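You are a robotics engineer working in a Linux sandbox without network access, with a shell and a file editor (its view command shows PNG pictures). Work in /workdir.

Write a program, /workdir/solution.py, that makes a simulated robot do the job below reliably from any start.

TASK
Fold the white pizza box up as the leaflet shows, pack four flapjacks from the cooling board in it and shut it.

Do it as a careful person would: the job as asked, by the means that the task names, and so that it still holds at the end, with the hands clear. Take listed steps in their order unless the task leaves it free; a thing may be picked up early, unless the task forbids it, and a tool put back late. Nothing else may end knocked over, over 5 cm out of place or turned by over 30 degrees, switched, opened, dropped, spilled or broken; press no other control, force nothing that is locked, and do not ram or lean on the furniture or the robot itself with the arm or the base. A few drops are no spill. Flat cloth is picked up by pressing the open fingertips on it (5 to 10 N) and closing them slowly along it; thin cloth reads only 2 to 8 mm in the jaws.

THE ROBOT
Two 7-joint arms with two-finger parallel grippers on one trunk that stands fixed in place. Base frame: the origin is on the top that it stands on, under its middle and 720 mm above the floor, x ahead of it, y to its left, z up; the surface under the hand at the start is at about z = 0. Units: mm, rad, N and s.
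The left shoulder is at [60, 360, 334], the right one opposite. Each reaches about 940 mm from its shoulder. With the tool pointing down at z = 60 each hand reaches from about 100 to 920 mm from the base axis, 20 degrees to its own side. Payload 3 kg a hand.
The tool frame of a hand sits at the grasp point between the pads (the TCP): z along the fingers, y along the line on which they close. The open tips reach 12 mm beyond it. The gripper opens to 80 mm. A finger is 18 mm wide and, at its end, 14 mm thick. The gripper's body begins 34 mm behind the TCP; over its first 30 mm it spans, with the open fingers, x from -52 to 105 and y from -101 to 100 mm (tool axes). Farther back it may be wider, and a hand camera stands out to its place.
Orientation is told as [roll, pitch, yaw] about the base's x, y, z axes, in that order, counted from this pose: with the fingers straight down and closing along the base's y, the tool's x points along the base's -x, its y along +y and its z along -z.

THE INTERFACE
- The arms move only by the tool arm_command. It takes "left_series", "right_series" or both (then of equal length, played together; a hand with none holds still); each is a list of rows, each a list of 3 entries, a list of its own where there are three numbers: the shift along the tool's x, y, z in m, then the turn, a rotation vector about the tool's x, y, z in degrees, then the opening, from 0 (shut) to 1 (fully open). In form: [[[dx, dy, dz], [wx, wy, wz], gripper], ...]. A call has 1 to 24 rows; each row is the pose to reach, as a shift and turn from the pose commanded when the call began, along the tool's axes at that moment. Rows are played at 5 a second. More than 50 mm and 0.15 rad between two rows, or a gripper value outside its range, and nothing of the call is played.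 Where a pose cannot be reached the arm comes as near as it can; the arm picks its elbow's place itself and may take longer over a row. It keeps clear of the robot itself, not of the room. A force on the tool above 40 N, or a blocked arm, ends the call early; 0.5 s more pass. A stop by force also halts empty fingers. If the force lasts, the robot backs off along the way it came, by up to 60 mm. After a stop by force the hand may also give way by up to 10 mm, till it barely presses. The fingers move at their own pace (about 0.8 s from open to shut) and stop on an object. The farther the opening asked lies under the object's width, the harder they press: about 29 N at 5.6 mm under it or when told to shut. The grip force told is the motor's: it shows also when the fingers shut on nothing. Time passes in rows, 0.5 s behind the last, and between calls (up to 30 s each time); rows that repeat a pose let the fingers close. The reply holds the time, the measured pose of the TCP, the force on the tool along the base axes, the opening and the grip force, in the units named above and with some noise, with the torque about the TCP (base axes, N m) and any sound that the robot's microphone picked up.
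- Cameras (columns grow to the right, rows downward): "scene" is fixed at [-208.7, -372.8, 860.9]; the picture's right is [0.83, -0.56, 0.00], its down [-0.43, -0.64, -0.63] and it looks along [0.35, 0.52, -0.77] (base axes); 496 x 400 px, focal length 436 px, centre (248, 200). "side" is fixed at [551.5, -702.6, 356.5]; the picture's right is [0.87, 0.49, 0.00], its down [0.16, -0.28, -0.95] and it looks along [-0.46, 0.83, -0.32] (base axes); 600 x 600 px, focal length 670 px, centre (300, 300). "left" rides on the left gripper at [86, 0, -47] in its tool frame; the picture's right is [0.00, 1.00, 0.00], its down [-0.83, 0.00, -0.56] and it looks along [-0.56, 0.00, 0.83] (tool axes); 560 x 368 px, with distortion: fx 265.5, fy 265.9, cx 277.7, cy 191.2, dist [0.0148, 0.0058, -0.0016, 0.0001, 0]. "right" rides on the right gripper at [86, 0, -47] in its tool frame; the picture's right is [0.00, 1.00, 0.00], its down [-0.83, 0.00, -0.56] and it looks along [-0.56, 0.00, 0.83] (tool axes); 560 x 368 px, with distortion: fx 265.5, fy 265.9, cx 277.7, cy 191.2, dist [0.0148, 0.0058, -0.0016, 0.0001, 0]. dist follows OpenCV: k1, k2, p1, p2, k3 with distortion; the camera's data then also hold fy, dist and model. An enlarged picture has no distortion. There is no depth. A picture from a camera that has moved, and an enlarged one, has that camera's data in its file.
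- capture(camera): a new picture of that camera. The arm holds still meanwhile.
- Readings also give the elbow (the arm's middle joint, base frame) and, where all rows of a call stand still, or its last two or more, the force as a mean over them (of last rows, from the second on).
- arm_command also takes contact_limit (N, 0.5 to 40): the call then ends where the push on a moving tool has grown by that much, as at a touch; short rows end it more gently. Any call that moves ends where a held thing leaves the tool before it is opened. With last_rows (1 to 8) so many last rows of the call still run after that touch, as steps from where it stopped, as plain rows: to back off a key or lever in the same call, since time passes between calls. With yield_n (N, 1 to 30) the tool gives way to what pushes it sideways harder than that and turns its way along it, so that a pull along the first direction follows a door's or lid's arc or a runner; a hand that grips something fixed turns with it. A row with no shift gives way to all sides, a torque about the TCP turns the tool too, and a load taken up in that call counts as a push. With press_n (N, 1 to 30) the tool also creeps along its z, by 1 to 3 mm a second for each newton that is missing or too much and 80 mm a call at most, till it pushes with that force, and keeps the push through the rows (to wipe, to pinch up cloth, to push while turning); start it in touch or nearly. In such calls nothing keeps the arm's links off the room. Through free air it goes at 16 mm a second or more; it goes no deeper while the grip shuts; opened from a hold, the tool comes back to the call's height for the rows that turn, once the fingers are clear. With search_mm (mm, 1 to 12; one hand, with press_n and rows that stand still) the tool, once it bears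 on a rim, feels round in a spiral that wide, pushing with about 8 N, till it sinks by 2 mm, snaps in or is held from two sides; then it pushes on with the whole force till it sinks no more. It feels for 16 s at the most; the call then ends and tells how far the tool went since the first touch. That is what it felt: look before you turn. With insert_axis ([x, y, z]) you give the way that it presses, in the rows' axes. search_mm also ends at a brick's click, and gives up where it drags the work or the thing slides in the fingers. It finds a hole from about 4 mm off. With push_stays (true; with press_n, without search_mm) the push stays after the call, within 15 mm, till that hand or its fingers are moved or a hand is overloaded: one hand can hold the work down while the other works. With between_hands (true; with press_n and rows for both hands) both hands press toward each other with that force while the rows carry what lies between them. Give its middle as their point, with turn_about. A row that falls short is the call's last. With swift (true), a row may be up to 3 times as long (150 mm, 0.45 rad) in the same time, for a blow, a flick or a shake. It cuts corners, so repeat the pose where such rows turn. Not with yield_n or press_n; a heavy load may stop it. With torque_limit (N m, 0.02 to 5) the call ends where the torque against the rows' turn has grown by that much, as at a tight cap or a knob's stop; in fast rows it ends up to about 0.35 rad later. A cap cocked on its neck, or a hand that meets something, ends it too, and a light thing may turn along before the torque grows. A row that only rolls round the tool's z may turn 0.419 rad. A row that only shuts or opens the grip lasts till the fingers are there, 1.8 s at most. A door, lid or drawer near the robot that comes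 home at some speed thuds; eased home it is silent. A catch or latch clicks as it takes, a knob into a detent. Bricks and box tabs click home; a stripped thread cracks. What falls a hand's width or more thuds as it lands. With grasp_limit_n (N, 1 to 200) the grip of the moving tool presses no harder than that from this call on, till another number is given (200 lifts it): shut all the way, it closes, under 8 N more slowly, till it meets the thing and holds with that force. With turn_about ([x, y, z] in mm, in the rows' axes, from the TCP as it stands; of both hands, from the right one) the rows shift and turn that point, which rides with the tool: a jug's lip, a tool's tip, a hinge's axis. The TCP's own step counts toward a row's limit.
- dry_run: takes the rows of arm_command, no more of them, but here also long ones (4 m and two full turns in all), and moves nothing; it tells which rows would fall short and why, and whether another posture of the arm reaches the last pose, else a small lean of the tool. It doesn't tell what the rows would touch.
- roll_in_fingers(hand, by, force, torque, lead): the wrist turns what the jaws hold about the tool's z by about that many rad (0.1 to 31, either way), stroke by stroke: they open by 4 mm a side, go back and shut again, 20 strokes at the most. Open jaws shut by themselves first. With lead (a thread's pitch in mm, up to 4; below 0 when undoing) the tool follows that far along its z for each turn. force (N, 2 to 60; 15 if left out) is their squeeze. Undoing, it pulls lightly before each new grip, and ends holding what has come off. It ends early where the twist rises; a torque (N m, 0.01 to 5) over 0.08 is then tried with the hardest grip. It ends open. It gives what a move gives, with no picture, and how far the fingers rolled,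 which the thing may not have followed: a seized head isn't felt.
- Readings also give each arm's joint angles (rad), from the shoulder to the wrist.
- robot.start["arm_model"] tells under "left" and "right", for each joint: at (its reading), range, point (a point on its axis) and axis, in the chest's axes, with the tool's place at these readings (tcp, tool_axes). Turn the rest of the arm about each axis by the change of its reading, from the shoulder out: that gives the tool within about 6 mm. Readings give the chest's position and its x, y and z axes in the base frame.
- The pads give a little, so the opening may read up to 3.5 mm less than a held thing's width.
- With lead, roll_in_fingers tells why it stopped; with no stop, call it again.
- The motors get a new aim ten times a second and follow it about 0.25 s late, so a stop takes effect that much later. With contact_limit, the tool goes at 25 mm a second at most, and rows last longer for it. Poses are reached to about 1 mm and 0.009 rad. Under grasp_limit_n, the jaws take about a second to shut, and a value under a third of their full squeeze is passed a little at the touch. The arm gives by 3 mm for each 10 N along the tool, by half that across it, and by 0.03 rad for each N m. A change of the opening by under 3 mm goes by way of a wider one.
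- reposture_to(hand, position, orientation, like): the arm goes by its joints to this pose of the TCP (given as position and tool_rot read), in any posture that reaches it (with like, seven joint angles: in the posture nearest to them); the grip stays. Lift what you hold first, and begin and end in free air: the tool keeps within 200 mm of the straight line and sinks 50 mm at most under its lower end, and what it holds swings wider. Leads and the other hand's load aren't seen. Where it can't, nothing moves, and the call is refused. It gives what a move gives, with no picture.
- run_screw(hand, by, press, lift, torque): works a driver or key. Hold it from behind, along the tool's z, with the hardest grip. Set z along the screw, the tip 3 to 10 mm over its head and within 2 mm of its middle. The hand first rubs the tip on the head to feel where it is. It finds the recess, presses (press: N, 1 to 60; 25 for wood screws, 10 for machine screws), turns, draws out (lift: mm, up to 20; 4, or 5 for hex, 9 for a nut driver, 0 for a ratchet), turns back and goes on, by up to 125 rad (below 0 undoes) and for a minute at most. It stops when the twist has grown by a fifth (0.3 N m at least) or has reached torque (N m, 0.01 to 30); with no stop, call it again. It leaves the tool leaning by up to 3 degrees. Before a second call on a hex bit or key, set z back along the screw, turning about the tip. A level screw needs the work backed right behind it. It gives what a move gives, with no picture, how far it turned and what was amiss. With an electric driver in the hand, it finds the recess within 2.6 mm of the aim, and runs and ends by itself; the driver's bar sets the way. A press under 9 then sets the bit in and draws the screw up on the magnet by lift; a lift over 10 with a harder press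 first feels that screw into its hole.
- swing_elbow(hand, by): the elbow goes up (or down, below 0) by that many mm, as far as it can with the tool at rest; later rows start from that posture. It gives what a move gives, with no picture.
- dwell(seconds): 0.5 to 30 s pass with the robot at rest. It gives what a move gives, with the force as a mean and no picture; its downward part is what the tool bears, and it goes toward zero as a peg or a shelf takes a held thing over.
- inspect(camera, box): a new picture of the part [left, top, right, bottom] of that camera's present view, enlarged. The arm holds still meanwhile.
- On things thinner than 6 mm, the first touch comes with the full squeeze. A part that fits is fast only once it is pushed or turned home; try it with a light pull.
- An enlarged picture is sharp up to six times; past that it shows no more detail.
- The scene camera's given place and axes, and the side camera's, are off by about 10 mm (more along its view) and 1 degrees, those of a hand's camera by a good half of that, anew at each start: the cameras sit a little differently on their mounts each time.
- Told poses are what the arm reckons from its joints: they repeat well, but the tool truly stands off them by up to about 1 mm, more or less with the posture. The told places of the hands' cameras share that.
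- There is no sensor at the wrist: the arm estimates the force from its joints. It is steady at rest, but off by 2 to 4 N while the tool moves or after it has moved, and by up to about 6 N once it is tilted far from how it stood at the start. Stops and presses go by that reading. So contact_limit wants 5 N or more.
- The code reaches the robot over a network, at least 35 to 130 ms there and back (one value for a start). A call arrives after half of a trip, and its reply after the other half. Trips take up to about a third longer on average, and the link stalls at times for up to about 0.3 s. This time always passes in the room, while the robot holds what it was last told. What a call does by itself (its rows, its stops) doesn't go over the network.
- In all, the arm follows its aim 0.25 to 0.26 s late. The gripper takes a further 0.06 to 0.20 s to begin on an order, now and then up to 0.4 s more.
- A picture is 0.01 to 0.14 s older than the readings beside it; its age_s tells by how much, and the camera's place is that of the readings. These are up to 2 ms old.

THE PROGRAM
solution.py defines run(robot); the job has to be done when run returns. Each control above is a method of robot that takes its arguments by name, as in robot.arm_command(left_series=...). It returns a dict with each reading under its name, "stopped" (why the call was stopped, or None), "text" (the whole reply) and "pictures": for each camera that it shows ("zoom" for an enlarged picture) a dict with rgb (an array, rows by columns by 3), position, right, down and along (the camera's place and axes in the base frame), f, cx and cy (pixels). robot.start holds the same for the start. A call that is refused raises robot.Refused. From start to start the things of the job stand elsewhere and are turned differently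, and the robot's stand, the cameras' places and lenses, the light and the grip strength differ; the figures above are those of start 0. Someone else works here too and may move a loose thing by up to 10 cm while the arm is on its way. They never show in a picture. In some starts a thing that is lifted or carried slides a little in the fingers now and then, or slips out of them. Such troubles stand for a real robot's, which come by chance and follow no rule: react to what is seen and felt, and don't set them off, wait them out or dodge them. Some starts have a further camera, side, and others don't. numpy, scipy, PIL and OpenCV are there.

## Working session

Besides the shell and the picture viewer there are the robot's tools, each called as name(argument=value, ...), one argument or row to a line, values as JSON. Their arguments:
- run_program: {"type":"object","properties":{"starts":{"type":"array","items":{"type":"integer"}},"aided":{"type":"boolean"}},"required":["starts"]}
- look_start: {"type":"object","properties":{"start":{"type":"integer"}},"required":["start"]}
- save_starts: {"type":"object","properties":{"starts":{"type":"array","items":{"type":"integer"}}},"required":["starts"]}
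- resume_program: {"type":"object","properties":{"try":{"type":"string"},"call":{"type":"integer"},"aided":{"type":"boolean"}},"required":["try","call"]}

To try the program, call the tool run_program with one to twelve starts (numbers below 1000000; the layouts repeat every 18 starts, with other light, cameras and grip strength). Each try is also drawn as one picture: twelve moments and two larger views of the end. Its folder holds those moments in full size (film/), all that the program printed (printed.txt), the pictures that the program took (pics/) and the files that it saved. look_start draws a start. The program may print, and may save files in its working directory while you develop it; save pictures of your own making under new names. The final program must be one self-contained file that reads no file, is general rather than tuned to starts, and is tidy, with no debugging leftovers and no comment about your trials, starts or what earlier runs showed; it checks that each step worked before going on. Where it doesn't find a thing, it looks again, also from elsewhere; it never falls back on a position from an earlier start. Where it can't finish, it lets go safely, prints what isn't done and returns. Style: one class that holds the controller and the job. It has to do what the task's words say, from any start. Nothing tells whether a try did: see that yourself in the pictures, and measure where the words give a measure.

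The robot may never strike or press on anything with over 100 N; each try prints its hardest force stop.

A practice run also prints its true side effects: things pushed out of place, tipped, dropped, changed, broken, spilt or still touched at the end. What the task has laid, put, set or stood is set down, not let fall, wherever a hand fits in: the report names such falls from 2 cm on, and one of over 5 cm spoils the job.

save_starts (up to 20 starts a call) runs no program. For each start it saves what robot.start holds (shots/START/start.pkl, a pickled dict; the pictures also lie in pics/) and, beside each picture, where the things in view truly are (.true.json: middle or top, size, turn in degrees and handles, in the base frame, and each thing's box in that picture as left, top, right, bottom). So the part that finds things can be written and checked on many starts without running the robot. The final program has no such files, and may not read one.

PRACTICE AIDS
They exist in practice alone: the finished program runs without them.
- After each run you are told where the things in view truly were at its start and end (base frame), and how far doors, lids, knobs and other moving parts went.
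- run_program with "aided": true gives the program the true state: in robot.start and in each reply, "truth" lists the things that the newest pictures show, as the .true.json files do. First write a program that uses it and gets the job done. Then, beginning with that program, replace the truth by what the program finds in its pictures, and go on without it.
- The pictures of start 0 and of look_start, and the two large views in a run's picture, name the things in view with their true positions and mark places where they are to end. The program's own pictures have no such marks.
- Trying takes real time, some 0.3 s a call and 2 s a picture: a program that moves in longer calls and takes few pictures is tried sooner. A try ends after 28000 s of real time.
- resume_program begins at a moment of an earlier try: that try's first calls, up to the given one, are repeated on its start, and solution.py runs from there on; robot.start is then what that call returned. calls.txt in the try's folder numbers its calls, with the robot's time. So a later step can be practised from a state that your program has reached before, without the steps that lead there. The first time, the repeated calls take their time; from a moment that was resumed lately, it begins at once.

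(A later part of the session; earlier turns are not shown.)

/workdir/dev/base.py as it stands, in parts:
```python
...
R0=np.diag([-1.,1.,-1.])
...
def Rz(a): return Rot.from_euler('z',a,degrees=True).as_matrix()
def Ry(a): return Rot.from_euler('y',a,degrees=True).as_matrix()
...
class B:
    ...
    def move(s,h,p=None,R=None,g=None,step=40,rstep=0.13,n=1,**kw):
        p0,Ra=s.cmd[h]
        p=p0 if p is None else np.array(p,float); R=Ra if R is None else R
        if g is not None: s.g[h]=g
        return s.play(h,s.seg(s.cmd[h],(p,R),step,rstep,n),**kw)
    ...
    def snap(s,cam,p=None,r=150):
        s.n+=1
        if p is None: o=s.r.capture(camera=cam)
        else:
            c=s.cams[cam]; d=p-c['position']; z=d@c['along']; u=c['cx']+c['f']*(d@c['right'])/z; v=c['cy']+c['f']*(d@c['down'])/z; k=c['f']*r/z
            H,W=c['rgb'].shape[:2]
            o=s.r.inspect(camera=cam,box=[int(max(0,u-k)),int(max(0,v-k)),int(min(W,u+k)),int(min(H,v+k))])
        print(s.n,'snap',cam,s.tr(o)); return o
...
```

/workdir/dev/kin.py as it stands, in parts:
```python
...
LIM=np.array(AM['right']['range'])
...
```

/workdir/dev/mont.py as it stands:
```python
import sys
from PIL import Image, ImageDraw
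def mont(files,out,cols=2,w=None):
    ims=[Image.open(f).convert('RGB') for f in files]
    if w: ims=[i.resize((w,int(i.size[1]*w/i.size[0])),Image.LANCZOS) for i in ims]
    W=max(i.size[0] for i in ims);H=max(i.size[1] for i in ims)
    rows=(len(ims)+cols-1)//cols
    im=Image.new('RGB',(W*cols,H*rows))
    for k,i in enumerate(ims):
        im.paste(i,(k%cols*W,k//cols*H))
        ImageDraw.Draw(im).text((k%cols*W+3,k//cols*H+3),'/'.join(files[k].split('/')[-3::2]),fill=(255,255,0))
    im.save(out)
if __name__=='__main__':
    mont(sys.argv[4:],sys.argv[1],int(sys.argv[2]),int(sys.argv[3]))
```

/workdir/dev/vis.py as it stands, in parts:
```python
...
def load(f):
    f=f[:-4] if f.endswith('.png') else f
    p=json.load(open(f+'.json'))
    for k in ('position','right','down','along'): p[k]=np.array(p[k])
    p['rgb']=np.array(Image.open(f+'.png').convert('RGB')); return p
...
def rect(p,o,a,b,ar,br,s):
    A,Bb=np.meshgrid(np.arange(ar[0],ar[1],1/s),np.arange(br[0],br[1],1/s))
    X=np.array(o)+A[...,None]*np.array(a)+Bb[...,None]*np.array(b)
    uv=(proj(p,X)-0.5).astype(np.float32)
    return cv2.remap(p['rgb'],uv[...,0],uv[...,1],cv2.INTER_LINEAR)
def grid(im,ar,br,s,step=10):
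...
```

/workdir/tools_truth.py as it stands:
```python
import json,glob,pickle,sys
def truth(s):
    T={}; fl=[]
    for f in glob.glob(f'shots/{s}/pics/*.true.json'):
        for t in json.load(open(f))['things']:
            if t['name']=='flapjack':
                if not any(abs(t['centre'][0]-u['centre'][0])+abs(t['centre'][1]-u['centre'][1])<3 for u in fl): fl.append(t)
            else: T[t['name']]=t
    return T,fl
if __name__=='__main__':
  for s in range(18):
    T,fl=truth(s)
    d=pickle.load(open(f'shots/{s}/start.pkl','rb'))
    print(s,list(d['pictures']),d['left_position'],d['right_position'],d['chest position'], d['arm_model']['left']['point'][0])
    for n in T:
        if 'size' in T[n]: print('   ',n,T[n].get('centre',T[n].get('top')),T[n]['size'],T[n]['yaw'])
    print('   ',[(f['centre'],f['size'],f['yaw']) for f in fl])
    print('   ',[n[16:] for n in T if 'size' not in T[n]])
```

View /workdir/start0/pics/000_scene.png

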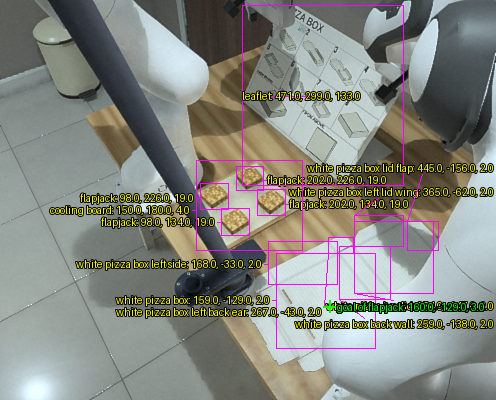

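View /workdir/start0/pics/000_side.png

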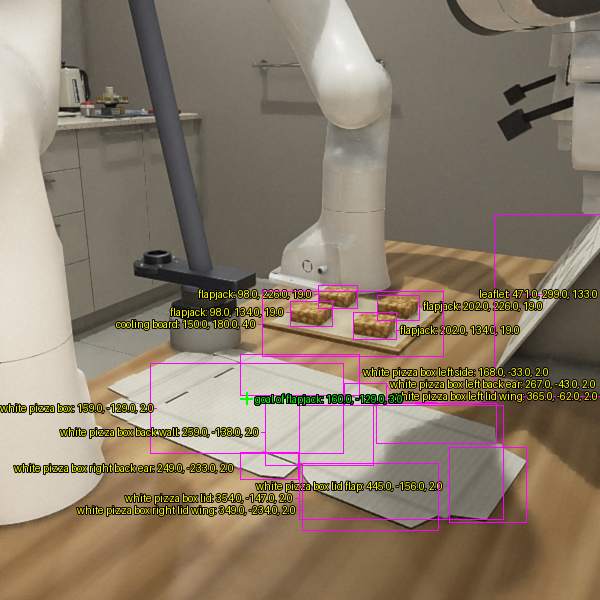

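```bash
cd /workdir; python3 tools_truth.py 2>&1 | grep -E "^[0-9]|pizza box|board" | cut -c1-150; python3 - <<'E'
import json
d=json.load(open('shots/7/pics/000_scene.true.json'))
for t in d['things']: print(t)
E
```

```text
0 ['scene', 'right', 'left', 'side'] [393.5, 444.1, 266.5] [482.8, 43.6, 245.0] [-0.1, -0.1, 333.9] [60.0, 360.0, 0.0]
    white pizza box [159.0, -129.0, 2.0] [153.0, 163.0, 3.0] -95.0
    white pizza box inside [160.0, -129.0, 3.0] [126.0, 126.0] -95.0
    cooling board [150.0, 180.0, 4.0] [190.0, 220.0, 8.0] -90.0
1 ['scene', 'right', 'left', 'side'] [451.5, 530.8, 342.2] [629.5, 6.3, 285.8] [0.2, 0.0, 334.0] [60.0, 360.0, 0.0]
    white pizza box [170.0, -124.0, 2.0] [153.0, 163.0, 3.0] -86.0
    white pizza box inside [172.0, -124.0, 3.0] [126.0, 126.0] -86.0
2 ['scene', 'right', 'left', 'side'] [359.6, 499.4, 342.6] [636.6, -12.8, 315.0] [0.1, 0.1, 333.9] [60.0, 360.0, 0.0]
    white pizza box [170.0, -125.0, 2.0] [153.0, 163.0, 3.0] -99.0
    white pizza box inside [171.0, -126.0, 3.0] [126.0, 126.0] -99.0
3 ['scene', 'right', 'left', 'side'] [432.0, 514.2, 280.5] [555.0, 74.7, 329.7] [0.1, 0.0, 334.0] [60.0, 360.0, 0.0]
    white pizza box [136.0, -126.0, 2.0] [153.0, 163.0, 3.0] -88.0
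    white pizza box inside [137.0, -126.0, 3.0] [126.0, 126.0] -88.0
4 ['scene', 'right', 'left', 'side'] [448.3, 421.3, 335.2] [661.9, -128.8, 240.2] [-0.1, 0.0, 333.9] [60.0, 360.0, 0.0]
    white pizza box [168.0, -124.0, 2.0] [153.0, 163.0, 3.0] -92.0
    white pizza box inside [170.0, -124.0, 3.0] [126.0, 126.0] -92.0
5 ['scene', 'right', 'left', 'side'] [484.2, 391.2, 303.4] [530.6, -26.0, 240.6] [-0.0, -0.1, 334.1] [60.0, 360.0, 0.0]
    white pizza box [179.0, -124.0, 2.0] [153.0, 163.0, 3.0] -95.0
    white pizza box inside [181.0, -124.0, 3.0] [126.0, 126.0] -95.0
6 ['scene', 'right', 'left', 'side'] [399.6, 423.8, 281.1] [532.3, 78.6, 253.6] [-0.1, -0.1, 334.0] [60.0, 360.0, 0.0]
    white pizza box [168.0, -112.0, 2.0] [153.0, 163.0, 3.0] -92.0
    white pizza box inside [170.0, -112.0, 3.0] [126.0, 126.0] -92.0
    cooling board [150.0, 180.0, 4.0] [190.0, 220.0, 8.0] -90.0
7 ['scene', 'right', 'left', 'side'] [478.0, 472.1, 295.9] [405.8, 58.5, 238.3] [-0.1, -0.0, 333.9] [60.0, 360.0, 0.0]
    white pizza box [180.0, -126.0, 2.0] [153.0, 163.0, 3.0] -82.0
    white pizza box inside [182.0, -126.0, 3.0] [126.0, 126.0] -82.0
    cooling board [150.0, 180.0, 4.0] [190.0, 220.0, 8.0] -90.0
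8 ['scene', 'right', 'left', 'side'] [451.8, 497.1, 243.9] [556.9, 57.2, 305.1] [0.1, 0.0, 334.1] [60.0, 360.0, 0.0]
    white pizza box [158.0, -114.0, 2.0] [153.0, 163.0, 3.0] -93.0
    white pizza box inside [159.0, -114.0, 3.0] [126.0, 126.0] -93.0
9 ['scene', 'right', 'left', 'side'] [469.8, 489.1, 326.9] [619.4, -44.2, 338.3] [-0.0, 0.1, 334.1] [60.0, 360.0, 0.0]
    white pizza box [188.0, -116.0, 2.0] [153.0, 163.0, 3.0] -91.0
    white pizza box inside [190.0, -116.0, 3.0] [126.0, 126.0] -91.0
10 ['scene', 'right', 'left', 'side'] [435.2, 435.0, 342.8] [580.8, 89.4, 325.7] [-0.0, 0.1, 333.9] [60.0, 360.0, 0.0]
    white pizza box [159.0, -128.0, 2.0] [153.0, 163.0, 3.0] -92.0
    white pizza box inside [160.0, -128.0, 3.0] [126.0, 126.0] -92.0
11 ['scene', 'right', 'left', 'side'] [497.2, 450.9, 323.5] [576.5, 2.9, 316.3] [-0.0, 0.1, 334.1] [60.0, 360.0, 0.0]
    white pizza box [201.0, -111.0, 2.0] [153.0, 163.0, 3.0] -90.0
    white pizza box inside [203.0, -111.0, 3.0] [126.0, 126.0] -90.0
12 ['scene', 'right', 'left', 'side'] [484.2, 465.5, 287.0] [578.5, 64.6, 252.0] [-0.2, -0.0, 334.1] [60.0, 360.0, 0.0]
    white pizza box [166.0, -126.0, 2.0] [153.0, 163.0, 3.0] -92.0
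    white pizza box inside [168.0, -126.0, 3.0] [126.0, 126.0] -92.0
13 ['scene', 'right', 'left', 'side'] [470.0, 479.3, 315.4] [632.3, 57.0, 243.2] [0.0, 0.2, 334.1] [60.0, 360.0, 0.0]
    white pizza box [158.0, -113.0, 2.0] [153.0, 163.0, 3.0] -88.0
    white pizza box inside [160.0, -113.0, 3.0] [126.0, 126.0] -88.0
14 ['scene', 'right', 'left', 'side'] [531.0, 411.8, 273.0] [648.7, -30.6, 308.3] [-0.0, 0.0, 334.1] [60.0, 360.0, 0.0]
    white pizza box [148.0, -130.0, 2.0] [153.0, 163.0, 3.0] -84.0
    white pizza box inside [150.0, -129.0, 3.0] [126.0, 126.0] -84.0
15 ['scene', 'right', 'left', 'side'] [422.1, 521.8, 340.4] [513.7, -22.2, 334.1] [-0.0, -0.2, 333.9] [60.0, 360.0, 0.0]
    white pizza box [169.0, -132.0, 2.0] [153.0, 163.0, 3.0] -86.0
    white pizza box inside [170.0, -132.0, 3.0] [126.0, 126.0] -86.0
16 ['scene', 'right', 'left', 'side'] [403.1, 402.7, 342.4] [596.6, -35.4, 300.5] [-0.2, 0.0, 333.8] [60.0, 360.0, 0.0]
    white pizza box [134.0, -128.0, 2.0] [153.0, 163.0, 3.0] -88.0
    white pizza box inside [136.0, -128.0, 3.0] [126.0, 126.0] -88.0
17 ['scene', 'right', 'left', 'side'] [494.2, 312.6, 285.2] [602.1, -150.7, 254.5] [0.1, 0.0, 334.1] [60.0, 360.0, 0.0]
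    white pizza box [223.0, -135.0, 2.0] [153.0, 163.0, 3.0] -89.0
    white pizza box inside [225.0, -135.0, 3.0] [126.0, 126.0] -89.0
{'name': 'white pizza box', 'centre': [180.0, -126.0, 2.0], 'size': [153.0, 163.0, 3.0], 'yaw': -82.0, 'tilt': 0, 'foot_top_z': [0.0, 3.0], 'box': [278, 261, 377, 352]}
{'name': 'flapjack', 'centre': [98.0, 226.0, 19.0], 'size': [46.0, 52.0, 21.0], 'yaw': -84.0, 'tilt': 0, 'foot_top_z': [8.0, 29.0], 'box': [198, 210, 218, 232]}
{'name': 'white pizza box inside', 'top': [182.0, -126.0, 3.0], 'size': [126.0, 126.0], 'yaw': -82.0}
{'name': 'flapjack', 'centre': [202.0, 226.0, 19.0], 'size': [46.0, 52.0, 21.0], 'yaw': -91.0, 'tilt': 0, 'foot_top_z': [8.0, 29.0], 'box': [224, 191, 249, 214]}
{'name': 'flapjack', 'centre': [202.0, 134.0, 19.0], 'size': [46.0, 52.0, 21.0], 'yaw': -83.0, 'tilt': 0, 'foot_top_z': [8.0, 29.0], 'box': [246, 211, 272, 236]}
{'name': 'flapjack', 'centre': [98.0, 134.0, 19.0], 'size': [46.0, 52.0, 21.0], 'yaw': -87.0, 'tilt': 0, 'foot_top_z': [8.0, 29.0], 'box': [213, 232, 241, 259]}
{'name': 'white pizza box left lid wing', 'centre': [366.0, -14.0, 2.0], 'handles': [[373.0, -5.0, 2.0]], 'moves': 'turns', 'axis': [0.99, 0.13, 0.0], 'pivot': [365.0, -28.0, 2.0], 'now': 0.0, 'shut_open': [90.0, 0.0], 'box': [330, 214, 363, 251]}
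{'name': 'leaflet', 'centre': [441.0, 305.0, 133.0], 'size': [420.0, 193.0, 265.0], 'yaw': -93.0, 'tilt': 0, 'foot_top_z': [0.0, 265.0], 'box': [216, 38, 355, 210]}
{'name': 'white pizza box lid flap', 'centre': [465.0, -88.0, 2.0], 'handles': [[472.0, -87.0, 2.0]], 'moves': 'turns', 'axis': [0.13, -0.99, 0.0], 'pivot': [451.0, -90.0, 2.0], 'now': 0.0, 'shut_open': [90.0, 0.0], 'box': [367, 213, 414, 245]}
{'name': 'white pizza box left back ear', 'centre': [267.0, -18.0, 2.0], 'handles': [[283.0, -24.0, 2.0]], 'moves': 'turns', 'axis': [0.13, -0.99, 0.0], 'pivot': [245.0, -20.0, 2.0], 'now': 0.0, 'shut_open': [90.0, 0.0], 'box': [309, 244, 330, 261]}
{'name': 'white pizza box lid', 'centre': [375.0, -100.0, 2.0], 'moves': 'turns', 'axis': [0.13, -0.99, 0.0], 'pivot': [299.0, -110.0, 2.0], 'now': 0.0, 'shut_open': [90.0, 0.0], 'box': [332, 216, 415, 287]}
{'name': 'white pizza box back wall', 'centre': [280.0, -113.0, 2.0], 'moves': 'turns', 'axis': [0.13, -0.99, 0.0], 'pivot': [261.0, -115.0, 2.0], 'now': -0.0, 'shut_open': [90.0, 0.0], 'box': [321, 251, 385, 300]}
{'name': 'white pizza box right lid wing', 'centre': [389.0, -185.0, 2.0], 'handles': [[398.0, -192.0, 2.0]], 'moves': 'turns', 'axis': [-0.99, -0.13, 0.0], 'pivot': [385.0, -171.0, 2.0], 'now': 0.0, 'shut_open': [90.0, 0.0], 'box': [385, 249, 422, 288]}
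{'name': 'white pizza box left side', 'centre': [168.0, -31.0, 2.0], 'moves': 'turns', 'axis': [0.99, 0.13, 0.0], 'pivot': [170.0, -50.0, 2.0], 'now': 0.0, 'shut_open': [90.0, 0.0], 'box': [266, 253, 320, 306]}
{'name': 'cooling board', 'centre': [150.0, 180.0, 4.0], 'size': [190.0, 220.0, 8.0], 'yaw': -90.0, 'tilt': 0, 'foot_top_z': [0.0, 8.0], 'box': [177, 186, 288, 271]}
{'name': 'white pizza box right back ear', 'centre': [292.0, -207.0, 2.0], 'handles': [[307.0, -201.0, 2.0]], 'moves': 'turns', 'axis': [0.13, -0.99, 0.0], 'pivot': [271.0, -211.0, 2.0], 'now': 0.0, 'shut_open': [90.0, 0.0], 'box': [377, 288, 396, 310]}
```

```bash
cd /workdir; ls pics | head -30; ls runs/002_start4/pics runs/003_start4/pics runs/015_start7 runs/015_start7/film; ls /tmp/*.png
```

```text
runs/002_start4/pics:
000_left.json
000_left.png
000_right.json
000_right.png
000_scene.json
000_scene.png
000_side.json
000_side.png
001_zoom.json
001_zoom.png
002_zoom.json
002_zoom.png
003_zoom.json
003_zoom.png
004_zoom.json
004_zoom.png
005_zoom.json
005_zoom.png
007_right.json
007_right.png
009_right.json
009_right.png
012_right.json
012_right.png

runs/003_start4/pics:
000_left.json
000_left.png
000_right.json
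000_right.png
000_scene.json
000_scene.png
000_side.json
000_side.png
002_right.json
002_right.png
003_zoom.json
003_zoom.png
004_zoom.json
004_zoom.png
005_zoom.json
005_zoom.png
006_zoom.json
006_zoom.png
009_right.json
009_right.png
010_zoom.json
010_zoom.png
011_zoom.json
011_zoom.png
012_zoom.json
012_zoom.png
013_zoom.json
013_zoom.png
019_left.json
019_left.png
020_zoom.json
020_zoom.png
023_left.json
023_left.png
024_zoom.json
024_zoom.png
025_scene.json
025_scene.png

runs/015_start7:
calls.txt
film
film.png
hist.pkl
printed.txt
solution.py

runs/015_start7/film:
00_129s.png
01_140s.png
02_149s.png
03_158s.png
04_179s.png
05_193s.png
06_207s.png
07_222s.png
08_237s.png
09_252s.png
10_275s.png
11_275s.png
/tmp/a.png
/tmp/b.png
/tmp/right.png
/tmp/scene0.png
/tmp/scene1.png
/tmp/side0.png
/tmp/side1.png
```

```bash
cd /workdir; python3 dev/mont.py /tmp/a.png 2 0 runs/003_start4/pics/{020,024}_zoom.png runs/002_start4/pics/001_zoom.png runs/015_start7/film/11_275s.png
```

```text
(no output)
```

View /tmp/a.png

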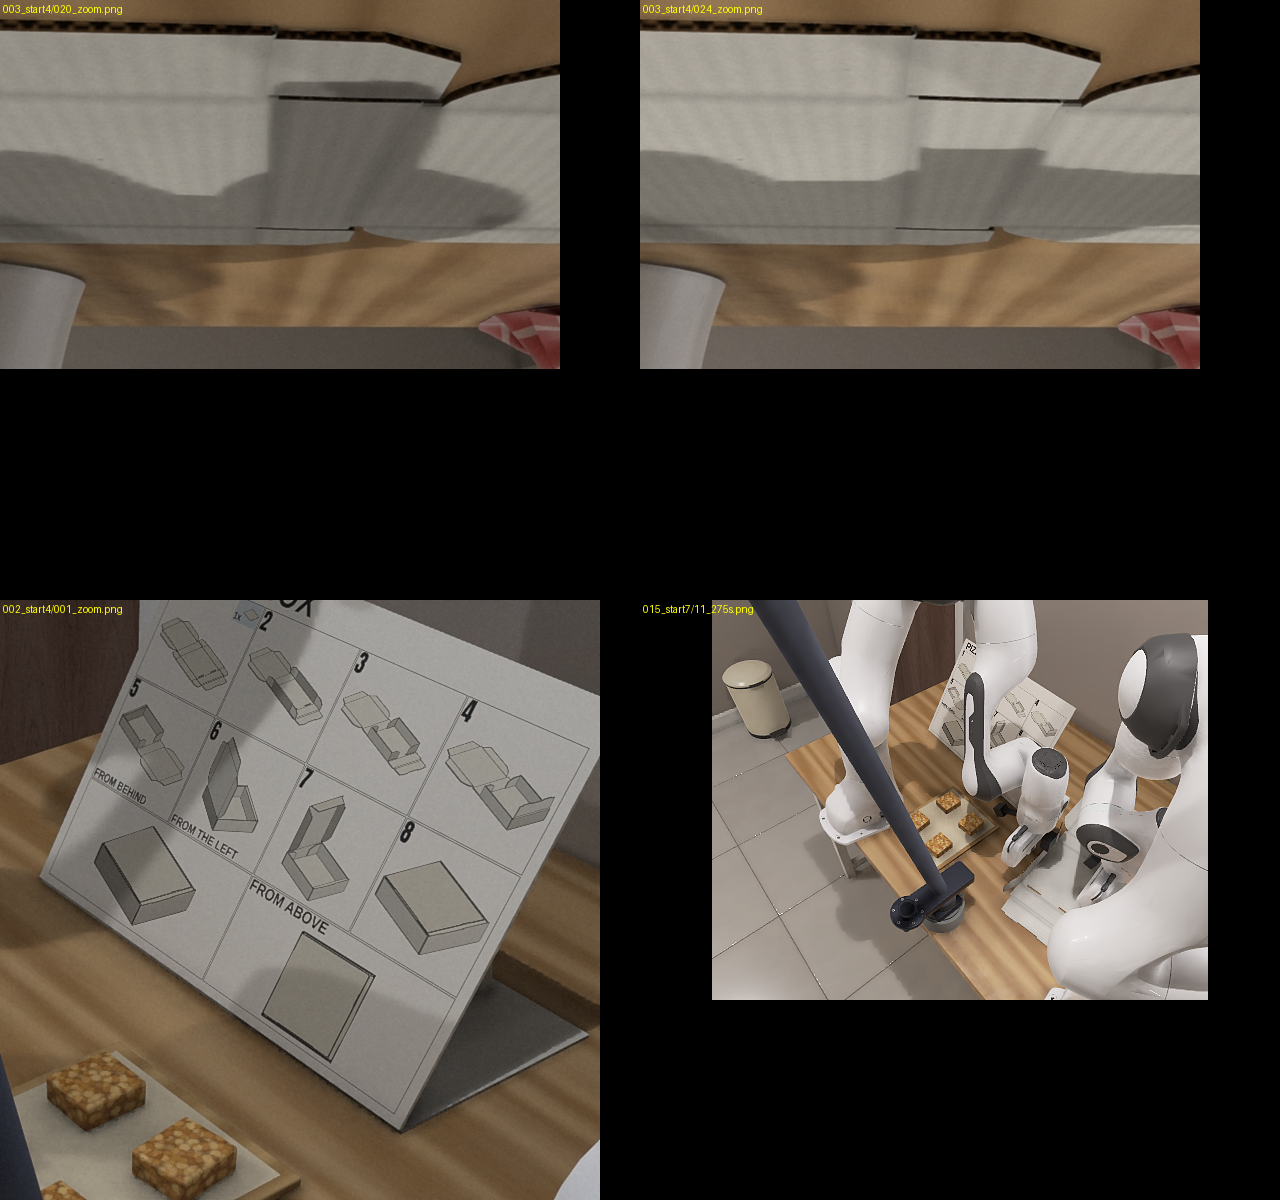

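```bash
cd /workdir; ls -l --time-style=full-iso runs/00[56]*/{solution.py,printed.txt} | cut -c30-; tail -n2 runs/006*/calls.txt | cut -c1-150; python3 - <<'E'
from tools_truth import *
import numpy as np
for s in range(18):
    T,fl=truth(s)
    L=T.get('leaflet')
    if L:
        a=np.radians(L['yaw']+90); c=np.array(L['centre'][:2]); ex=np.array([np.cos(a),np.sin(a)]); ey=np.array([-np.sin(a),np.cos(a)])
        print(s,L['centre'],L['yaw']+90,'front right',(c-96.5*ex-210*ey).round(),'back right',(c+96.5*ex-210*ey).round(),[n for n in T if 'pizza' not in n and n not in('leaflet','cooling board')])
E
sed -n 1,200p runs/013_start7/solution.py | sed -n '/^def run/,$p'; sed 's/ *$//' runs/013_start7/printed.txt | cut -c1-200
```

```text
 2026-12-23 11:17:15.520333456 +0000 runs/005_start0/printed.txt
 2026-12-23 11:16:51.979174497 +0000 runs/005_start0/solution.py
 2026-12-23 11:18:17.708336429 +0000 runs/006_start0/printed.txt
 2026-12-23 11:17:55.558433797 +0000 runs/006_start0/solution.py
 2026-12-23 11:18:17.352336412 +0000 runs/006_start17/printed.txt
 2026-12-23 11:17:55.702216321 +0000 runs/006_start17/solution.py
==> runs/006_start0/calls.txt <==
11 18.7 s arm_command
12 19.8 s arm_command

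==> runs/006_start17/calls.txt <==
11 18.7 s arm_command
12 19.6 s arm_command
0 [471.0, 299.0, 133.0] 3.0 front right [386.  84.] back right [578.  94.] []
1 [451.0, 296.0, 133.0] 5.0 front right [373.  78.] back right [565.  95.] ['light switch']
2 [452.0, 299.0, 133.0] 2.0 front right [363.  86.] back right [556.  92.] []
3 [400.0, 313.0, 133.0] 3.0 front right [315.  98.] back right [507. 108.] []
4 [447.0, 292.0, 133.0] -1.0 front right [347.  84.] back right [540.  80.] []
5 [469.0, 302.0, 133.0] 9.0 front right [407.  79.] back right [597. 110.] ['light switch']
6 [468.0, 292.0, 133.0] -8.0 front right [343.  97.] back right [534.  71.] ['light switch']
7 [441.0, 305.0, 133.0] -3.0 front right [334. 100.] back right [526.  90.] []
8 [430.0, 280.0, 133.0] 0.0 front right [334.  70.] back right [526.  70.] []
9 [460.0, 300.0, 133.0] -5.0 front right [346.  99.] back right [538.  82.] ['light switch']
10 [459.0, 318.0, 133.0] -6.0 front right [341. 119.] back right [533.  99.] []
11 [453.0, 307.0, 133.0] -1.0 front right [353.  99.] back right [546.  95.] []
12 [460.0, 295.0, 133.0] -8.0 front right [335. 100.] back right [526.  74.] ['light switch']
13 [458.0, 313.0, 133.0] -5.0 front right [344. 112.] back right [536.  95.] []
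14 [466.0, 284.0, 133.0] 2.0 front right [377.  71.] back right [570.  77.] []
15 [434.0, 290.0, 133.0] 1.0 front right [341.  78.] back right [534.  82.] ['light switch']
16 [429.0, 296.0, 133.0] 9.0 front right [367.  73.] back right [557. 104.] ['light switch']
17 [457.0, 317.0, 133.0] -7.0 front right [336. 120.] back right [527.  97.] []
def run(robot):
    b=B(robot)
    b.move('right',b.W(30,-55,30),b.B@Rx(15)@Rz(90)@R0,g=.8)
    b.move('right',b.W(30,-55,19))
    b.touch('right',(0,0,-7))
    b.move('right',n=6,press_n=28,push_stays=True)
    b.move('left',b.W(0,140,150),b.B@Rx(1)@Rz(-90)@R0,g=0)
    b.servo('left',b.W(0,127,16),it=1)
    z0=b.touch('left',(0,0,-7),.7)[2]
    b.servo('left',b.W(0,127,z0+.6),it=1)
    z0+=.6
    L=32
    b.move('left',b.W(0,76+L+8.8,z0),n=6)
    R=b.cmd['left'][1]
    for A in ((10,20),(30,40)):
        b.play('left',[(b.W(0,76+L*cs(a)+8.8,z0+L*sn(a)),R) for a in A],tag=str(A))
    b.dwell(1)
    b.rel('left',(0,20,0),n=4)
    b.dwell(2); b.dwell(5)
    print(' '*3000)
1 right  t=111 [ 30.1 -55.2  29.6] F[0.6 1.3 0.9] w64.1 BOX(274,-126,2 y9 t0) |
2 right  t=112 [ 30.  -55.2  18.2] F[-0.1  0.8  1.1] w64.1  |
3 right  t=113 [ 29.3 -55.5  16.8] F[-0.5 -0.4  0.7] w64.1  | TOUCH4
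4 right  t=115 [ 29.6 -55.3  16.3] F[-4.2 -2.3 26.7] w64.3 BOX(275,-126,2 y9 t0) |
5 left  t=118 [ -0.4 139.1 151.1] F[ 0.2 -1.7 -0.1] w0.0  |
6 left  t=119 [ -1.  125.2  17.6] F[-0.6 -0.3  0.6] w0.0 BOX(275,-125,2 y9 t0) |
7 left servo t=120 [ -0.2 127.5  15.4] F[-0.4 -1.4 -1.2] w0.0  |
8 left  t=122 [  0.8 127.6  12.4] F[-0.3 -1.4 -0.5] w0.0  | TOUCH8
9 left  t=123 [  0.7 127.7  12.4] F[-0.4 -1.5 -1.3] w0.0  |
10 left servo t=124 [ -0.2 127.   13.8] F[ 0.6 -1.  -1.1] w0.0  |
11 left  t=126 [ -0.4 122.6  13.2] F[-0.6 15.9  4. ] w0.0 BOX(275,-126,2 y9 t0) |
12 left (10, 20) t=127 [ -0.9 121.1  21.9] F[-1.6 15.4 -4.5] w0.0 BOX(275,-127,2 y9 t0) ls=12.4 |
13 left (30, 40) t=128 [ -1.1 115.9  33.1] F[-1.1 20.9  4.3] w0.0 BOX(275,-127,1 y9 t0) ls=30 |
14 dwell t=129 [ -0.9 115.5  33.4] F[-1.  19.7  4.8] w0.0 [ 30.4 -57.2  16.4] F[-1.4 -7.6 27.6] w64.3  |
15 left  t=131 [ -0.2 129.   34.5] F[ 1.6 -1.2 -2.8] w0.0 BOX(275,-127,2 y9 t0) ls=11 |
16 dwell t=133 [ -0.1 128.9  34.5] F[ 0.9 -0.6 -2.7] w0.0 [ 30.5 -56.9  16.4] F[-0.9 -7.5 26.9] w64.3  |
17 dwell t=139 [ -0.1 128.9  34.5] F[ 0.4 -0.8 -2. ] w0.0 [ 30.5 -56.6  16.4] F[-1.1 -6.7 27.3] w64.3  |
```

```bash
cd /workdir/dev; python3 - <<'E'
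import pickle,numpy as np
np.set_printoptions(precision=2,suppress=True,linewidth=200)
for run,idx in (('007_start7',range(0,70,7)),('013_start7',[0,3,4,5,12]),('015_start7',[1,4,8,12,16,20])):
    H=pickle.load(open(f'../runs/{run}/hist.pkl','rb'))
    for i in idx:
        if i<len(H):
            r=H[i]; print(run[:3],i,*[f"{np.array(r[h+'_position']).round().astype(int)} {np.array(r[h+'_joint angles'])}" for h in('left','right')])
import kin; print(kin.LIM.T)
print(H[3]['text'])
E
sed 's/ *$//' ../runs/015_start7/printed.txt | cut -c1-150
```

```text
1 right  t=132 [ 29.5 -55.8  16.3] F[-1.  -7.5 26.9] w64.3 BOX(275,-127,2 y9 t0) ls=11 |
2 left  t=133 [ -0.1 125.4  14.4] F[-0.9 -0.7 -1. ] w0.0  |
3 left  t=134 [  0.2 122.   15.1] F[ 1.7 11.2  0.6] w0.0  |
4 left  t=135 [  0.1 113.4  33.1] F[-0.1 18.3  7.4] w0.0 BOX(275,-127,1 y9 t0) ls=42.5 |
5 left 65 t=140 [  0.2 104.9  39.1] F[0.8 9.5 5.5] w0.0 ls=60.7 |
6 left back t=144 [  0.  120.9  16.3] F[ 0.7  0.5 -0.5] w0.0 BOX(275,-127,2 y9 t0) ls=21.1 |
7 left 90 t=149 [-0.7 91.6 36.8] F[-1.6  5.7 -3.3] w0.0 ls=86.4 rs=1 |
8 left back t=153 [ -0.5 119.4  20.5] F[ 2.1 -1.5  0. ] w0.0 ls=42.6 |
9 left 90 t=158 [-0.3 90.7 37.5] F[-0.2  5.6 -0.7] w0.0 ls=90 |
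10 dwell t=179 [-0.1 90.4 37.6] F[-0.2  4.6 -1.4] w0.0 [ 29.6 -54.8  16.4] F[-0.3 -6.  26.8] w64.3 BOX(275,-126,2 y9 t0) ls=90.9 |
11 left back t=183 [  0.1 118.8  20.9] F[-0.7 -2.  -2.1] w0.0 ls=52.8 |
12 left 115 t=188 [-0.3 78.9 36. ] F[-0.1  5.5 -1.2] w0.0 ls=115.3 |
13 left back t=193 [  0.1 116.9  25.1] F[-0.4 -0.7 -1.2] w0.0 ls=59.6 |
14 left 115 t=198 [-0.3 79.5 35.8] F[-0.8  5.7  0.7] w0.0 ls=114.6 |
15 left back t=203 [ -0.2 116.4  25. ] F[-1.  -2.1 -1. ] w0.0 ls=62.9 |
16 left 135 t=207 [-0.1 71.6 30.8] F[1.4 6.4 0.7] w0.0 ls=134.5 |
17 left back t=212 [  0.  114.7  28.2] F[-1.  -1.3 -1.3] w0.0 lbe=-0.7 lfe=-0.7 ls=70.3 |
18 left 150 t=217 [ 0.  68.4 28.4] F[ 0.7 12.2  7.8] w0.0 BOX(275,-126,1 y9 t0) lbe=-14.4 lfe=-14.4 ls=142.1 |
19 left back t=222 [ -0.2 112.9  30.9] F[ 0.4 -2.8 -1. ] w0.0 BOX(275,-126,2 y9 t0) lbe=-5.2 lfe=-5.3 ls=77.1 |
20 left 150 t=227 [-0.1 68.4 28.4] F[ 0.1 11.8  9.5] w0.0 BOX(275,-126,1 y9 t0) lbe=-18 lfe=-18 ls=143.1 |
21 dwell t=237 [-0.4 67.3 27. ] F[ 0.7 10.   6.7] w0.0 [ 29.7 -54.   16.3] F[-0.1 -5.3 27.1] w64.1 lbe=-27.9 lfe=-28 ls=146.1 |
22 left back t=242 [ -0.4 112.4  30.3] F[-0.7 -0.4 -1.6] w0.0 BOX(275,-126,2 y9 t0) lbe=-13.2 lfe=-13.2 ls=87 |
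23 left 160 t=247 [ 0.2 66.4 26.1] F[-0.9 13.3 13.7] w0.0 BOX(275,-126,1 y9 t0) lbe=-32.6 lfe=-32.6 ls=148.4 |
24 left back t=252 [ -0.  111.7  31.6] F[ 1.  -1.6 -0.6] w0.0 BOX(275,-126,2 y9 t0) lbe=-18.8 lfe=-18.8 ls=87.9 |
25 dwell t=254 [ -0.2 111.5  31.6] F[ 0.7 -1.9 -0.6] w0.0 [ 29.7 -53.8  16.3] F[-0.8 -4.6 27.6] w64.1  |
26 dwell t=275 [ -0.2 111.5  31.6] F[ 0.4 -1.5 -0.9] w0.0 [ 29.7 -53.4  16.3] F[-0.7 -4.1 27.7] w64.1 BOX(275,-125,2 y9 t0) |
Traceback (most recent call last):
  File "<stdin>", line 4, in <module>
FileNotFoundError: [Errno 2] No such file or directory: '../runs/007_start7/hist.pkl'
```

```bash
cd /workdir/dev; python3 - <<'E'
import pickle,numpy as np
np.set_printoptions(precision=2,suppress=True,linewidth=200)
for run,idx in (('013_start7',[0,3,4,5,12]),('015_start7',[1,8,12,16,20])):
    H=pickle.load(open(f'../runs/{run}/hist.pkl','rb'))
    for i in idx:
        if i<len(H):
            r=H[i]; print(run[:3],i,*[f"{np.array(r[h+'_position']).round().astype(int)} {np.array(r[h+'_joint angles'])}" for h in('left','right')])
import kin; np.set_printoptions(precision=2); print(kin.LIM.T)
print(H[3]['text']); print([k for k in H[3]])
E
```

```text
013 0 [230 200 300] [ 0.17 -1.25  0.55  2.96  0.53  1.41  0.26] [ 312 -176   30] [ 0.59  0.25  0.16  2.77  1.69  0.18 -2.67]
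013 3 [230 200 300] [ 0.17 -1.25  0.55  2.96  0.53  1.41  0.26] [ 312 -176   16] [ 0.6   0.31  0.16  2.73  1.77  0.17 -2.75]
013 4 [252  11 151] [ 0.1  -0.15  1.02  2.72  0.25  0.53 -0.52] [ 312 -176   16] [ 0.6   0.31  0.15  2.73  1.77  0.17 -2.76]
013 5 [253  -2  18] [ 0.41  0.47  0.49  2.56 -0.91  0.28  0.34] [ 312 -176   16] [ 0.6   0.31  0.15  2.73  1.77  0.17 -2.76]
013 12 [255 -12  33] [ 0.36  0.44  0.58  2.55 -0.8   0.36  0.26] [ 313 -178   16] [ 0.59  0.31  0.15  2.73  1.76  0.17 -2.75]
015 1 [255  -3  14] [ 0.43  0.48  0.47  2.55 -0.93  0.26  0.35] [ 313 -177   16] [ 0.59  0.31  0.15  2.73  1.76  0.17 -2.75]
015 8 [260 -38  38] [ 1.32  0.52 -0.46  2.56 -1.08 -0.43  0.64] [ 313 -177   16] [ 0.6   0.31  0.15  2.73  1.77  0.17 -2.75]
015 12 [257 -12  25] [ 0.38  0.47  0.53  2.54 -0.89  0.3   0.32] [ 313 -176   16] [ 0.6   0.31  0.15  2.73  1.77  0.17 -2.75]
015 16 [257 -14  28] [ 0.34  0.47  0.57  2.54 -0.89  0.32  0.32] [ 313 -176   16] [ 0.6   0.31  0.15  2.73  1.77  0.17 -2.75]
015 20 [264 -61  27] [ 1.27  0.56 -0.38  2.46 -1.13 -0.39  0.71] [ 313 -176   16] [ 0.6   0.31  0.15  2.73  1.77  0.17 -2.75]
[[-2.86 -1.73 -2.86  0.1  -2.86 -0.58 -3.65]
 [ 2.86  1.73  2.86  3.04  2.86  3.12  2.08]]
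clock: 135.1
left_position: [257.4, -15.0, 33.1]
left_tool_rot: [-0.003, 0.014, -1.409]
left_ft_force: [-3.0, 18.1, 7.4]
left_torque: [0.09, 0.08, -0.07]
left_grip_width: 0.0
left_grip_force: 21.4
left_joint angles: [0.368, 0.443, 0.565, 2.546, -0.813, 0.326, 0.269]
left_elbow: [230.0, 246.9, 589.1]
right_position: [312.9, -177.5, 16.3]
right_tool_rot: [0.0, -0.251, 1.737]
right_ft_force: [0.1, -8.4, 26.9]
right_still pressing with: 28
right_torque: [-0.45, -0.07, 0.17]
right_grip_width: 64.3
right_grip_force: 0.5
right_joint angles: [0.595, 0.312, 0.155, 2.728, 1.763, 0.166, -2.751]
right_elbow: [196.8, -252.0, 610.0]
left joints allow a turn about the tool's z of: [4.189, -3.142]
chest position: [-0.2, -0.0, 333.9]
chest axes: [[1.0, 0.0, 0.0004], [0.0, 1.0, -0.0002], [-0.0004, 0.0002, 1.0]]
stops so far: 1, the hardest at 40 N
['stopped', 'text', 'clock', 'left_position', 'left_tool_rot', 'left_ft_force', 'left_torque', 'left_grip_width', 'left_grip_force', 'left_joint angles', 'left_elbow', 'right_position', 'right_tool_rot', 'right_ft_force', 'right_still pressing with', 'right_torque', 'right_grip_width', 'right_grip_force', 'right_joint angles', 'right_elbow', "left joints allow a turn about the tool's z of", 'chest position', 'chest axes', 'stops so far', 'truth']
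```

```bash
cd /workdir/dev; python3 - <<'E'
from vis import *
ims=[]
for s in (0,1,3,5,8,12):
    p=load(f'../shots/{s}/pics/000_scene.png')
    im=rect(p,(0,0,0),(1,0,0),(0,-1,0),(-100,1000),(-400,500),.4)
    ims.append(grid(im,(-100,1000),(-400,500),.4,100))
Image.fromarray(np.vstack([np.hstack(ims[:3]),np.hstack(ims[3:])])).save('/tmp/a.png')
E
cd ..; python3 - <<'E'
from tools_truth import *
for s in range(18):
    T,fl=truth(s)
    if 'light switch' in T: print(s,T['light switch']['centre'],T['light switch'].get('yaw'))
E
```

```text
1 [739.0, 550.0, 430.0] None
5 [739.0, 550.0, 430.0] None
6 [739.0, 550.0, 430.0] None
9 [739.0, 550.0, 430.0] None
12 [739.0, 550.0, 430.0] None
15 [739.0, 550.0, 430.0] None
16 [689.0, 550.0, 430.0] None
```

View /tmp/a.png

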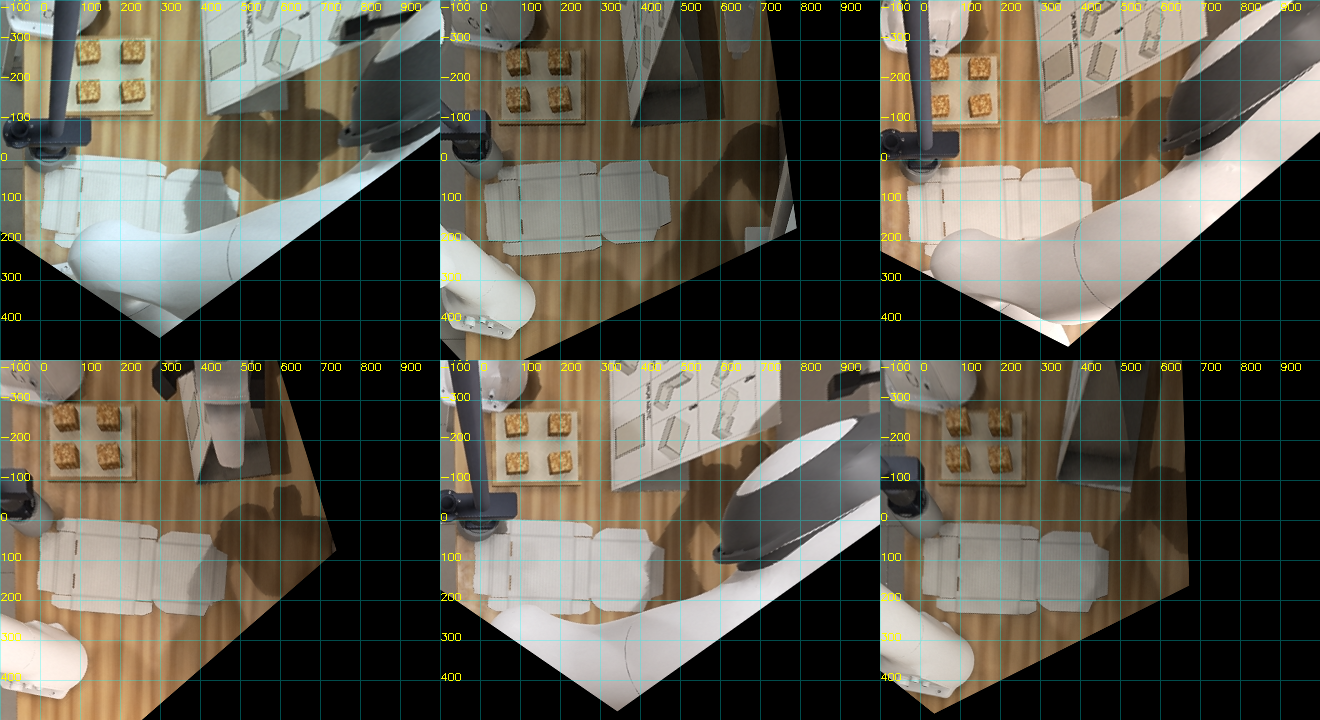

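```bash
cd /workdir; cat dev/base.py > solution.py; cat >> solution.py <<'E'
def run(robot):
    b=B(robot)
    b.move('right',(430,-130,260),R0)
    b.move('right',(430,-130,260),Rz(90)@R0)
    b.move('right',(430,-130,260),Rz(150)@Ry(-20)@R0); b.snap('right')
    b.move('right',(520,-60,260),Rz(110)@Ry(-20)@R0); b.snap('right')
    b.move('right',(430,-330,200),Rz(180)@Ry(-20)@R0); b.snap('right')
    print(' '*3000)
E
```

```text
(no output)
```

run_program(
  starts=[16,1],
  aided=true,
)

```text
start 16: the program ran to its end; ended at 12 s after 8 calls; force stops 0; side effects: none; picture: runs/016_start16/film.png
truly, at the start (base frame, mm): white pizza box middle [134.0, -128.0, 2.0], turned -88.0 degrees; flapjack middle [48.0, 134.0, 19.0], turned -87.0 degrees; white pizza box inside top [136.0, -128.0, 3.0], turned -88.0 degrees; flapjack middle [48.0, 226.0, 19.0], turned -84.0 degrees; flapjack middle [152.0, 226.0, 19.0], turned -91.0 degrees; flapjack middle [152.0, 134.0, 19.0], turned -83.0 degrees; leaflet middle [429.0, 296.0, 133.0], turned -81.0 degrees; light switch middle [689.0, 550.0, 430.0], turned to 8.0 degrees (shut -8.0, open 8.0); white pizza box lid flap middle [421.0, -119.0, 2.0], turned to 0.0 degrees (shut 90.0, open 0.0); white pizza box left lid wing middle [330.0, -36.0, 2.0], turned to 0.0 degrees (shut 90.0, open 0.0); white pizza box lid middle [330.0, -122.0, 2.0], turned to 0.0 degrees (shut 90.0, open 0.0); white pizza box right lid wing middle [336.0, -208.0, 2.0], turned to 0.0 degrees (shut 90.0, open 0.0)
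truly, at the end (base frame, mm): white pizza box middle [134.0, -128.0, 2.0], turned -88.0 degrees; flapjack middle [48.0, 134.0, 19.0], turned -87.0 degrees; white pizza box inside top [136.0, -128.0, 3.0], turned -88.0 degrees; flapjack middle [48.0, 226.0, 19.0], turned -84.0 degrees; flapjack middle [152.0, 226.0, 19.0], turned -91.0 degrees; flapjack middle [152.0, 134.0, 19.0], turned -83.0 degrees; white pizza box right lid wing middle [336.0, -208.0, 2.0], turned to 0.0 degrees (shut 90.0, open 0.0); red tea towel middle [487.0, -530.0, 20.0], its own corners [[545.0, -522.0, 1.0], [523.0, -419.0, 1.0], [398.0, -479.0, 5.0], [439.0, -661.0, -25.0]], 23% lying open; leaflet middle [429.0, 296.0, 133.0], turned -81.0 degrees; white pizza box lid flap middle [421.0, -119.0, 2.0], turned to 0.0 degrees (shut 90.0, open 0.0); white pizza box right back ear middle [237.0, -220.0, 2.0], turned to 0.0 degrees (shut 90.0, open 0.0); white pizza box lid middle [330.0, -122.0, 2.0], turned to 0.0 degrees (shut 90.0, open 0.0); light switch middle [689.0, 550.0, 430.0], turned to 8.0 degrees (shut -8.0, open 8.0); white pizza box back wall middle [235.0, -125.0, 2.0], turned to -0.0 degrees (shut 90.0, open 0.0); white pizza box left lid wing middle [330.0, -36.0, 2.0], turned to 0.0 degrees (shut 90.0, open 0.0); white pizza box right side middle [137.0, -224.0, 2.0], turned to 0.0 degrees (shut 90.0, open 0.0)
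truly, parts that move: light switch turns from -8 (shut) to 8 (open) degrees: 8 at the start, 8 to 8 on the way, 8 at the end; white pizza box lid flap turns from 90 (shut) to 0 (open) degrees: 0 at the start, 0 to 0 on the way, 0 at the end; white pizza box left lid wing turns from 90 (shut) to 0 (open) degrees: 0 at the start, 0 to 0 on the way, 0 at the end; white pizza box lid turns from 90 (shut) to 0 (open) degrees: 0 at the start, 0 to 0 on the way, 0 at the end; white pizza box right lid wing turns from 90 (shut) to 0 (open) degrees: 0 at the start, 0 to 0 on the way, 0 at the end; white pizza box back wall turns from 90 (shut) to 0 (open) degrees: -0 at the start, -0 to -0 on the way, -0 at the end; white pizza box right back ear turns from 90 (shut) to 0 (open) degrees: 0 at the start, 0 to 0 on the way, 0 at the end; white pizza box left back ear turns from 90 (shut) to 0 (open) degrees: 0 at the start, 0 to 0 on the way, 0 at the end

start 1: the program ran to its end; ended at 13 s after 8 calls; force stops 0; side effects: none; picture: runs/016_start1/film.png
truly, at the start (base frame, mm): white pizza box middle [170.0, -124.0, 2.0], turned -86.0 degrees; flapjack middle [98.0, 134.0, 19.0], turned -87.0 degrees; white pizza box inside top [172.0, -124.0, 3.0], turned -86.0 degrees; flapjack middle [202.0, 134.0, 19.0], turned -83.0 degrees; flapjack middle [202.0, 226.0, 19.0], turned -91.0 degrees; flapjack middle [98.0, 226.0, 19.0], turned -84.0 degrees; light switch middle [739.0, 550.0, 430.0], turned to 8.0 degrees (shut -8.0, open 8.0); white pizza box lid flap middle [457.0, -104.0, 2.0], turned to 0.0 degrees (shut 90.0, open 0.0); leaflet middle [451.0, 296.0, 133.0], turned -85.0 degrees; white pizza box left lid wing middle [363.0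, -24.0, 2.0], turned to 0.0 degrees (shut 90.0, open 0.0); white pizza box lid middle [366.0, -110.0, 2.0], turned to 0.0 degrees (shut 90.0, open 0.0); white pizza box right lid wing middle [375.0, -196.0, 2.0], turned to 0.0 degrees (shut 90.0, open 0.0)
truly, at the end (base frame, mm): white pizza box middle [170.0, -124.0, 2.0], turned -86.0 degrees; flapjack middle [98.0, 134.0, 19.0], turned -87.0 degrees; white pizza box inside top [172.0, -124.0, 3.0], turned -86.0 degrees; flapjack middle [202.0, 134.0, 19.0], turned -83.0 degrees; flapjack middle [202.0, 226.0, 19.0], turned -91.0 degrees; flapjack middle [98.0, 226.0, 19.0], turned -84.0 degrees; white pizza box right lid wing middle [375.0, -196.0, 2.0], turned to 0.0 degrees (shut 90.0, open 0.0); white pizza box right back ear middle [277.0, -212.0, 2.0], turned to 0.0 degrees (shut 90.0, open 0.0); light switch middle [739.0, 550.0, 430.0], turned to 8.0 degrees (shut -8.0, open 8.0); white pizza box lid flap middle [457.0, -104.0, 2.0], turned to 0.0 degrees (shut 90.0, open 0.0); white pizza box lid middle [366.0, -110.0, 2.0], turned to 0.0 degrees (shut 90.0, open 0.0); white pizza box back wall middle [271.0, -117.0, 2.0], turned to -0.0 degrees (shut 90.0, open 0.0); white pizza box right side middle [177.0, -219.0, 2.0], turned to 0.0 degrees (shut 90.0, open 0.0); leaflet middle [451.0, 296.0, 133.0], turned -85.0 degrees; white pizza box left lid wing middle [363.0, -24.0, 2.0], turned to 0.0 degrees (shut 90.0, open 0.0); white pizza box left back ear middle [264.0, -22.0, 2.0], turned to 0.0 degrees (shut 90.0, open 0.0)
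truly, parts that move: light switch turns from -8 (shut) to 8 (open) degrees: 8 at the start, 8 to 8 on the way, 8 at the end; white pizza box lid flap turns from 90 (shut) to 0 (open) degrees: 0 at the start, 0 to 0 on the way, 0 at the end; white pizza box left lid wing turns from 90 (shut) to 0 (open) degrees: 0 at the start, 0 to 0 on the way, 0 at the end; white pizza box lid turns from 90 (shut) to 0 (open) degrees: 0 at the start, 0 to 0 on the way, 0 at the end; white pizza box right lid wing turns from 90 (shut) to 0 (open) degrees: 0 at the start, 0 to 0 on the way, 0 at the end; white pizza box back wall turns from 90 (shut) to 0 (open) degrees: -0 at the start, -0 to -0 on the way, -0 at the end; white pizza box right back ear turns from 90 (shut) to 0 (open) degrees: 0 at the start, 0 to 0 on the way, 0 at the end; white pizza box left back ear turns from 90 (shut) to 0 (open) degrees: 0 at the start, 0 to 0 on the way, 0 at the end
```

```bash
cd /workdir; python3 dev/mont.py /tmp/a.png 3 0 $(ls runs/016*/pics/*.png | grep -v /000_)
```

```text
(no output)
```

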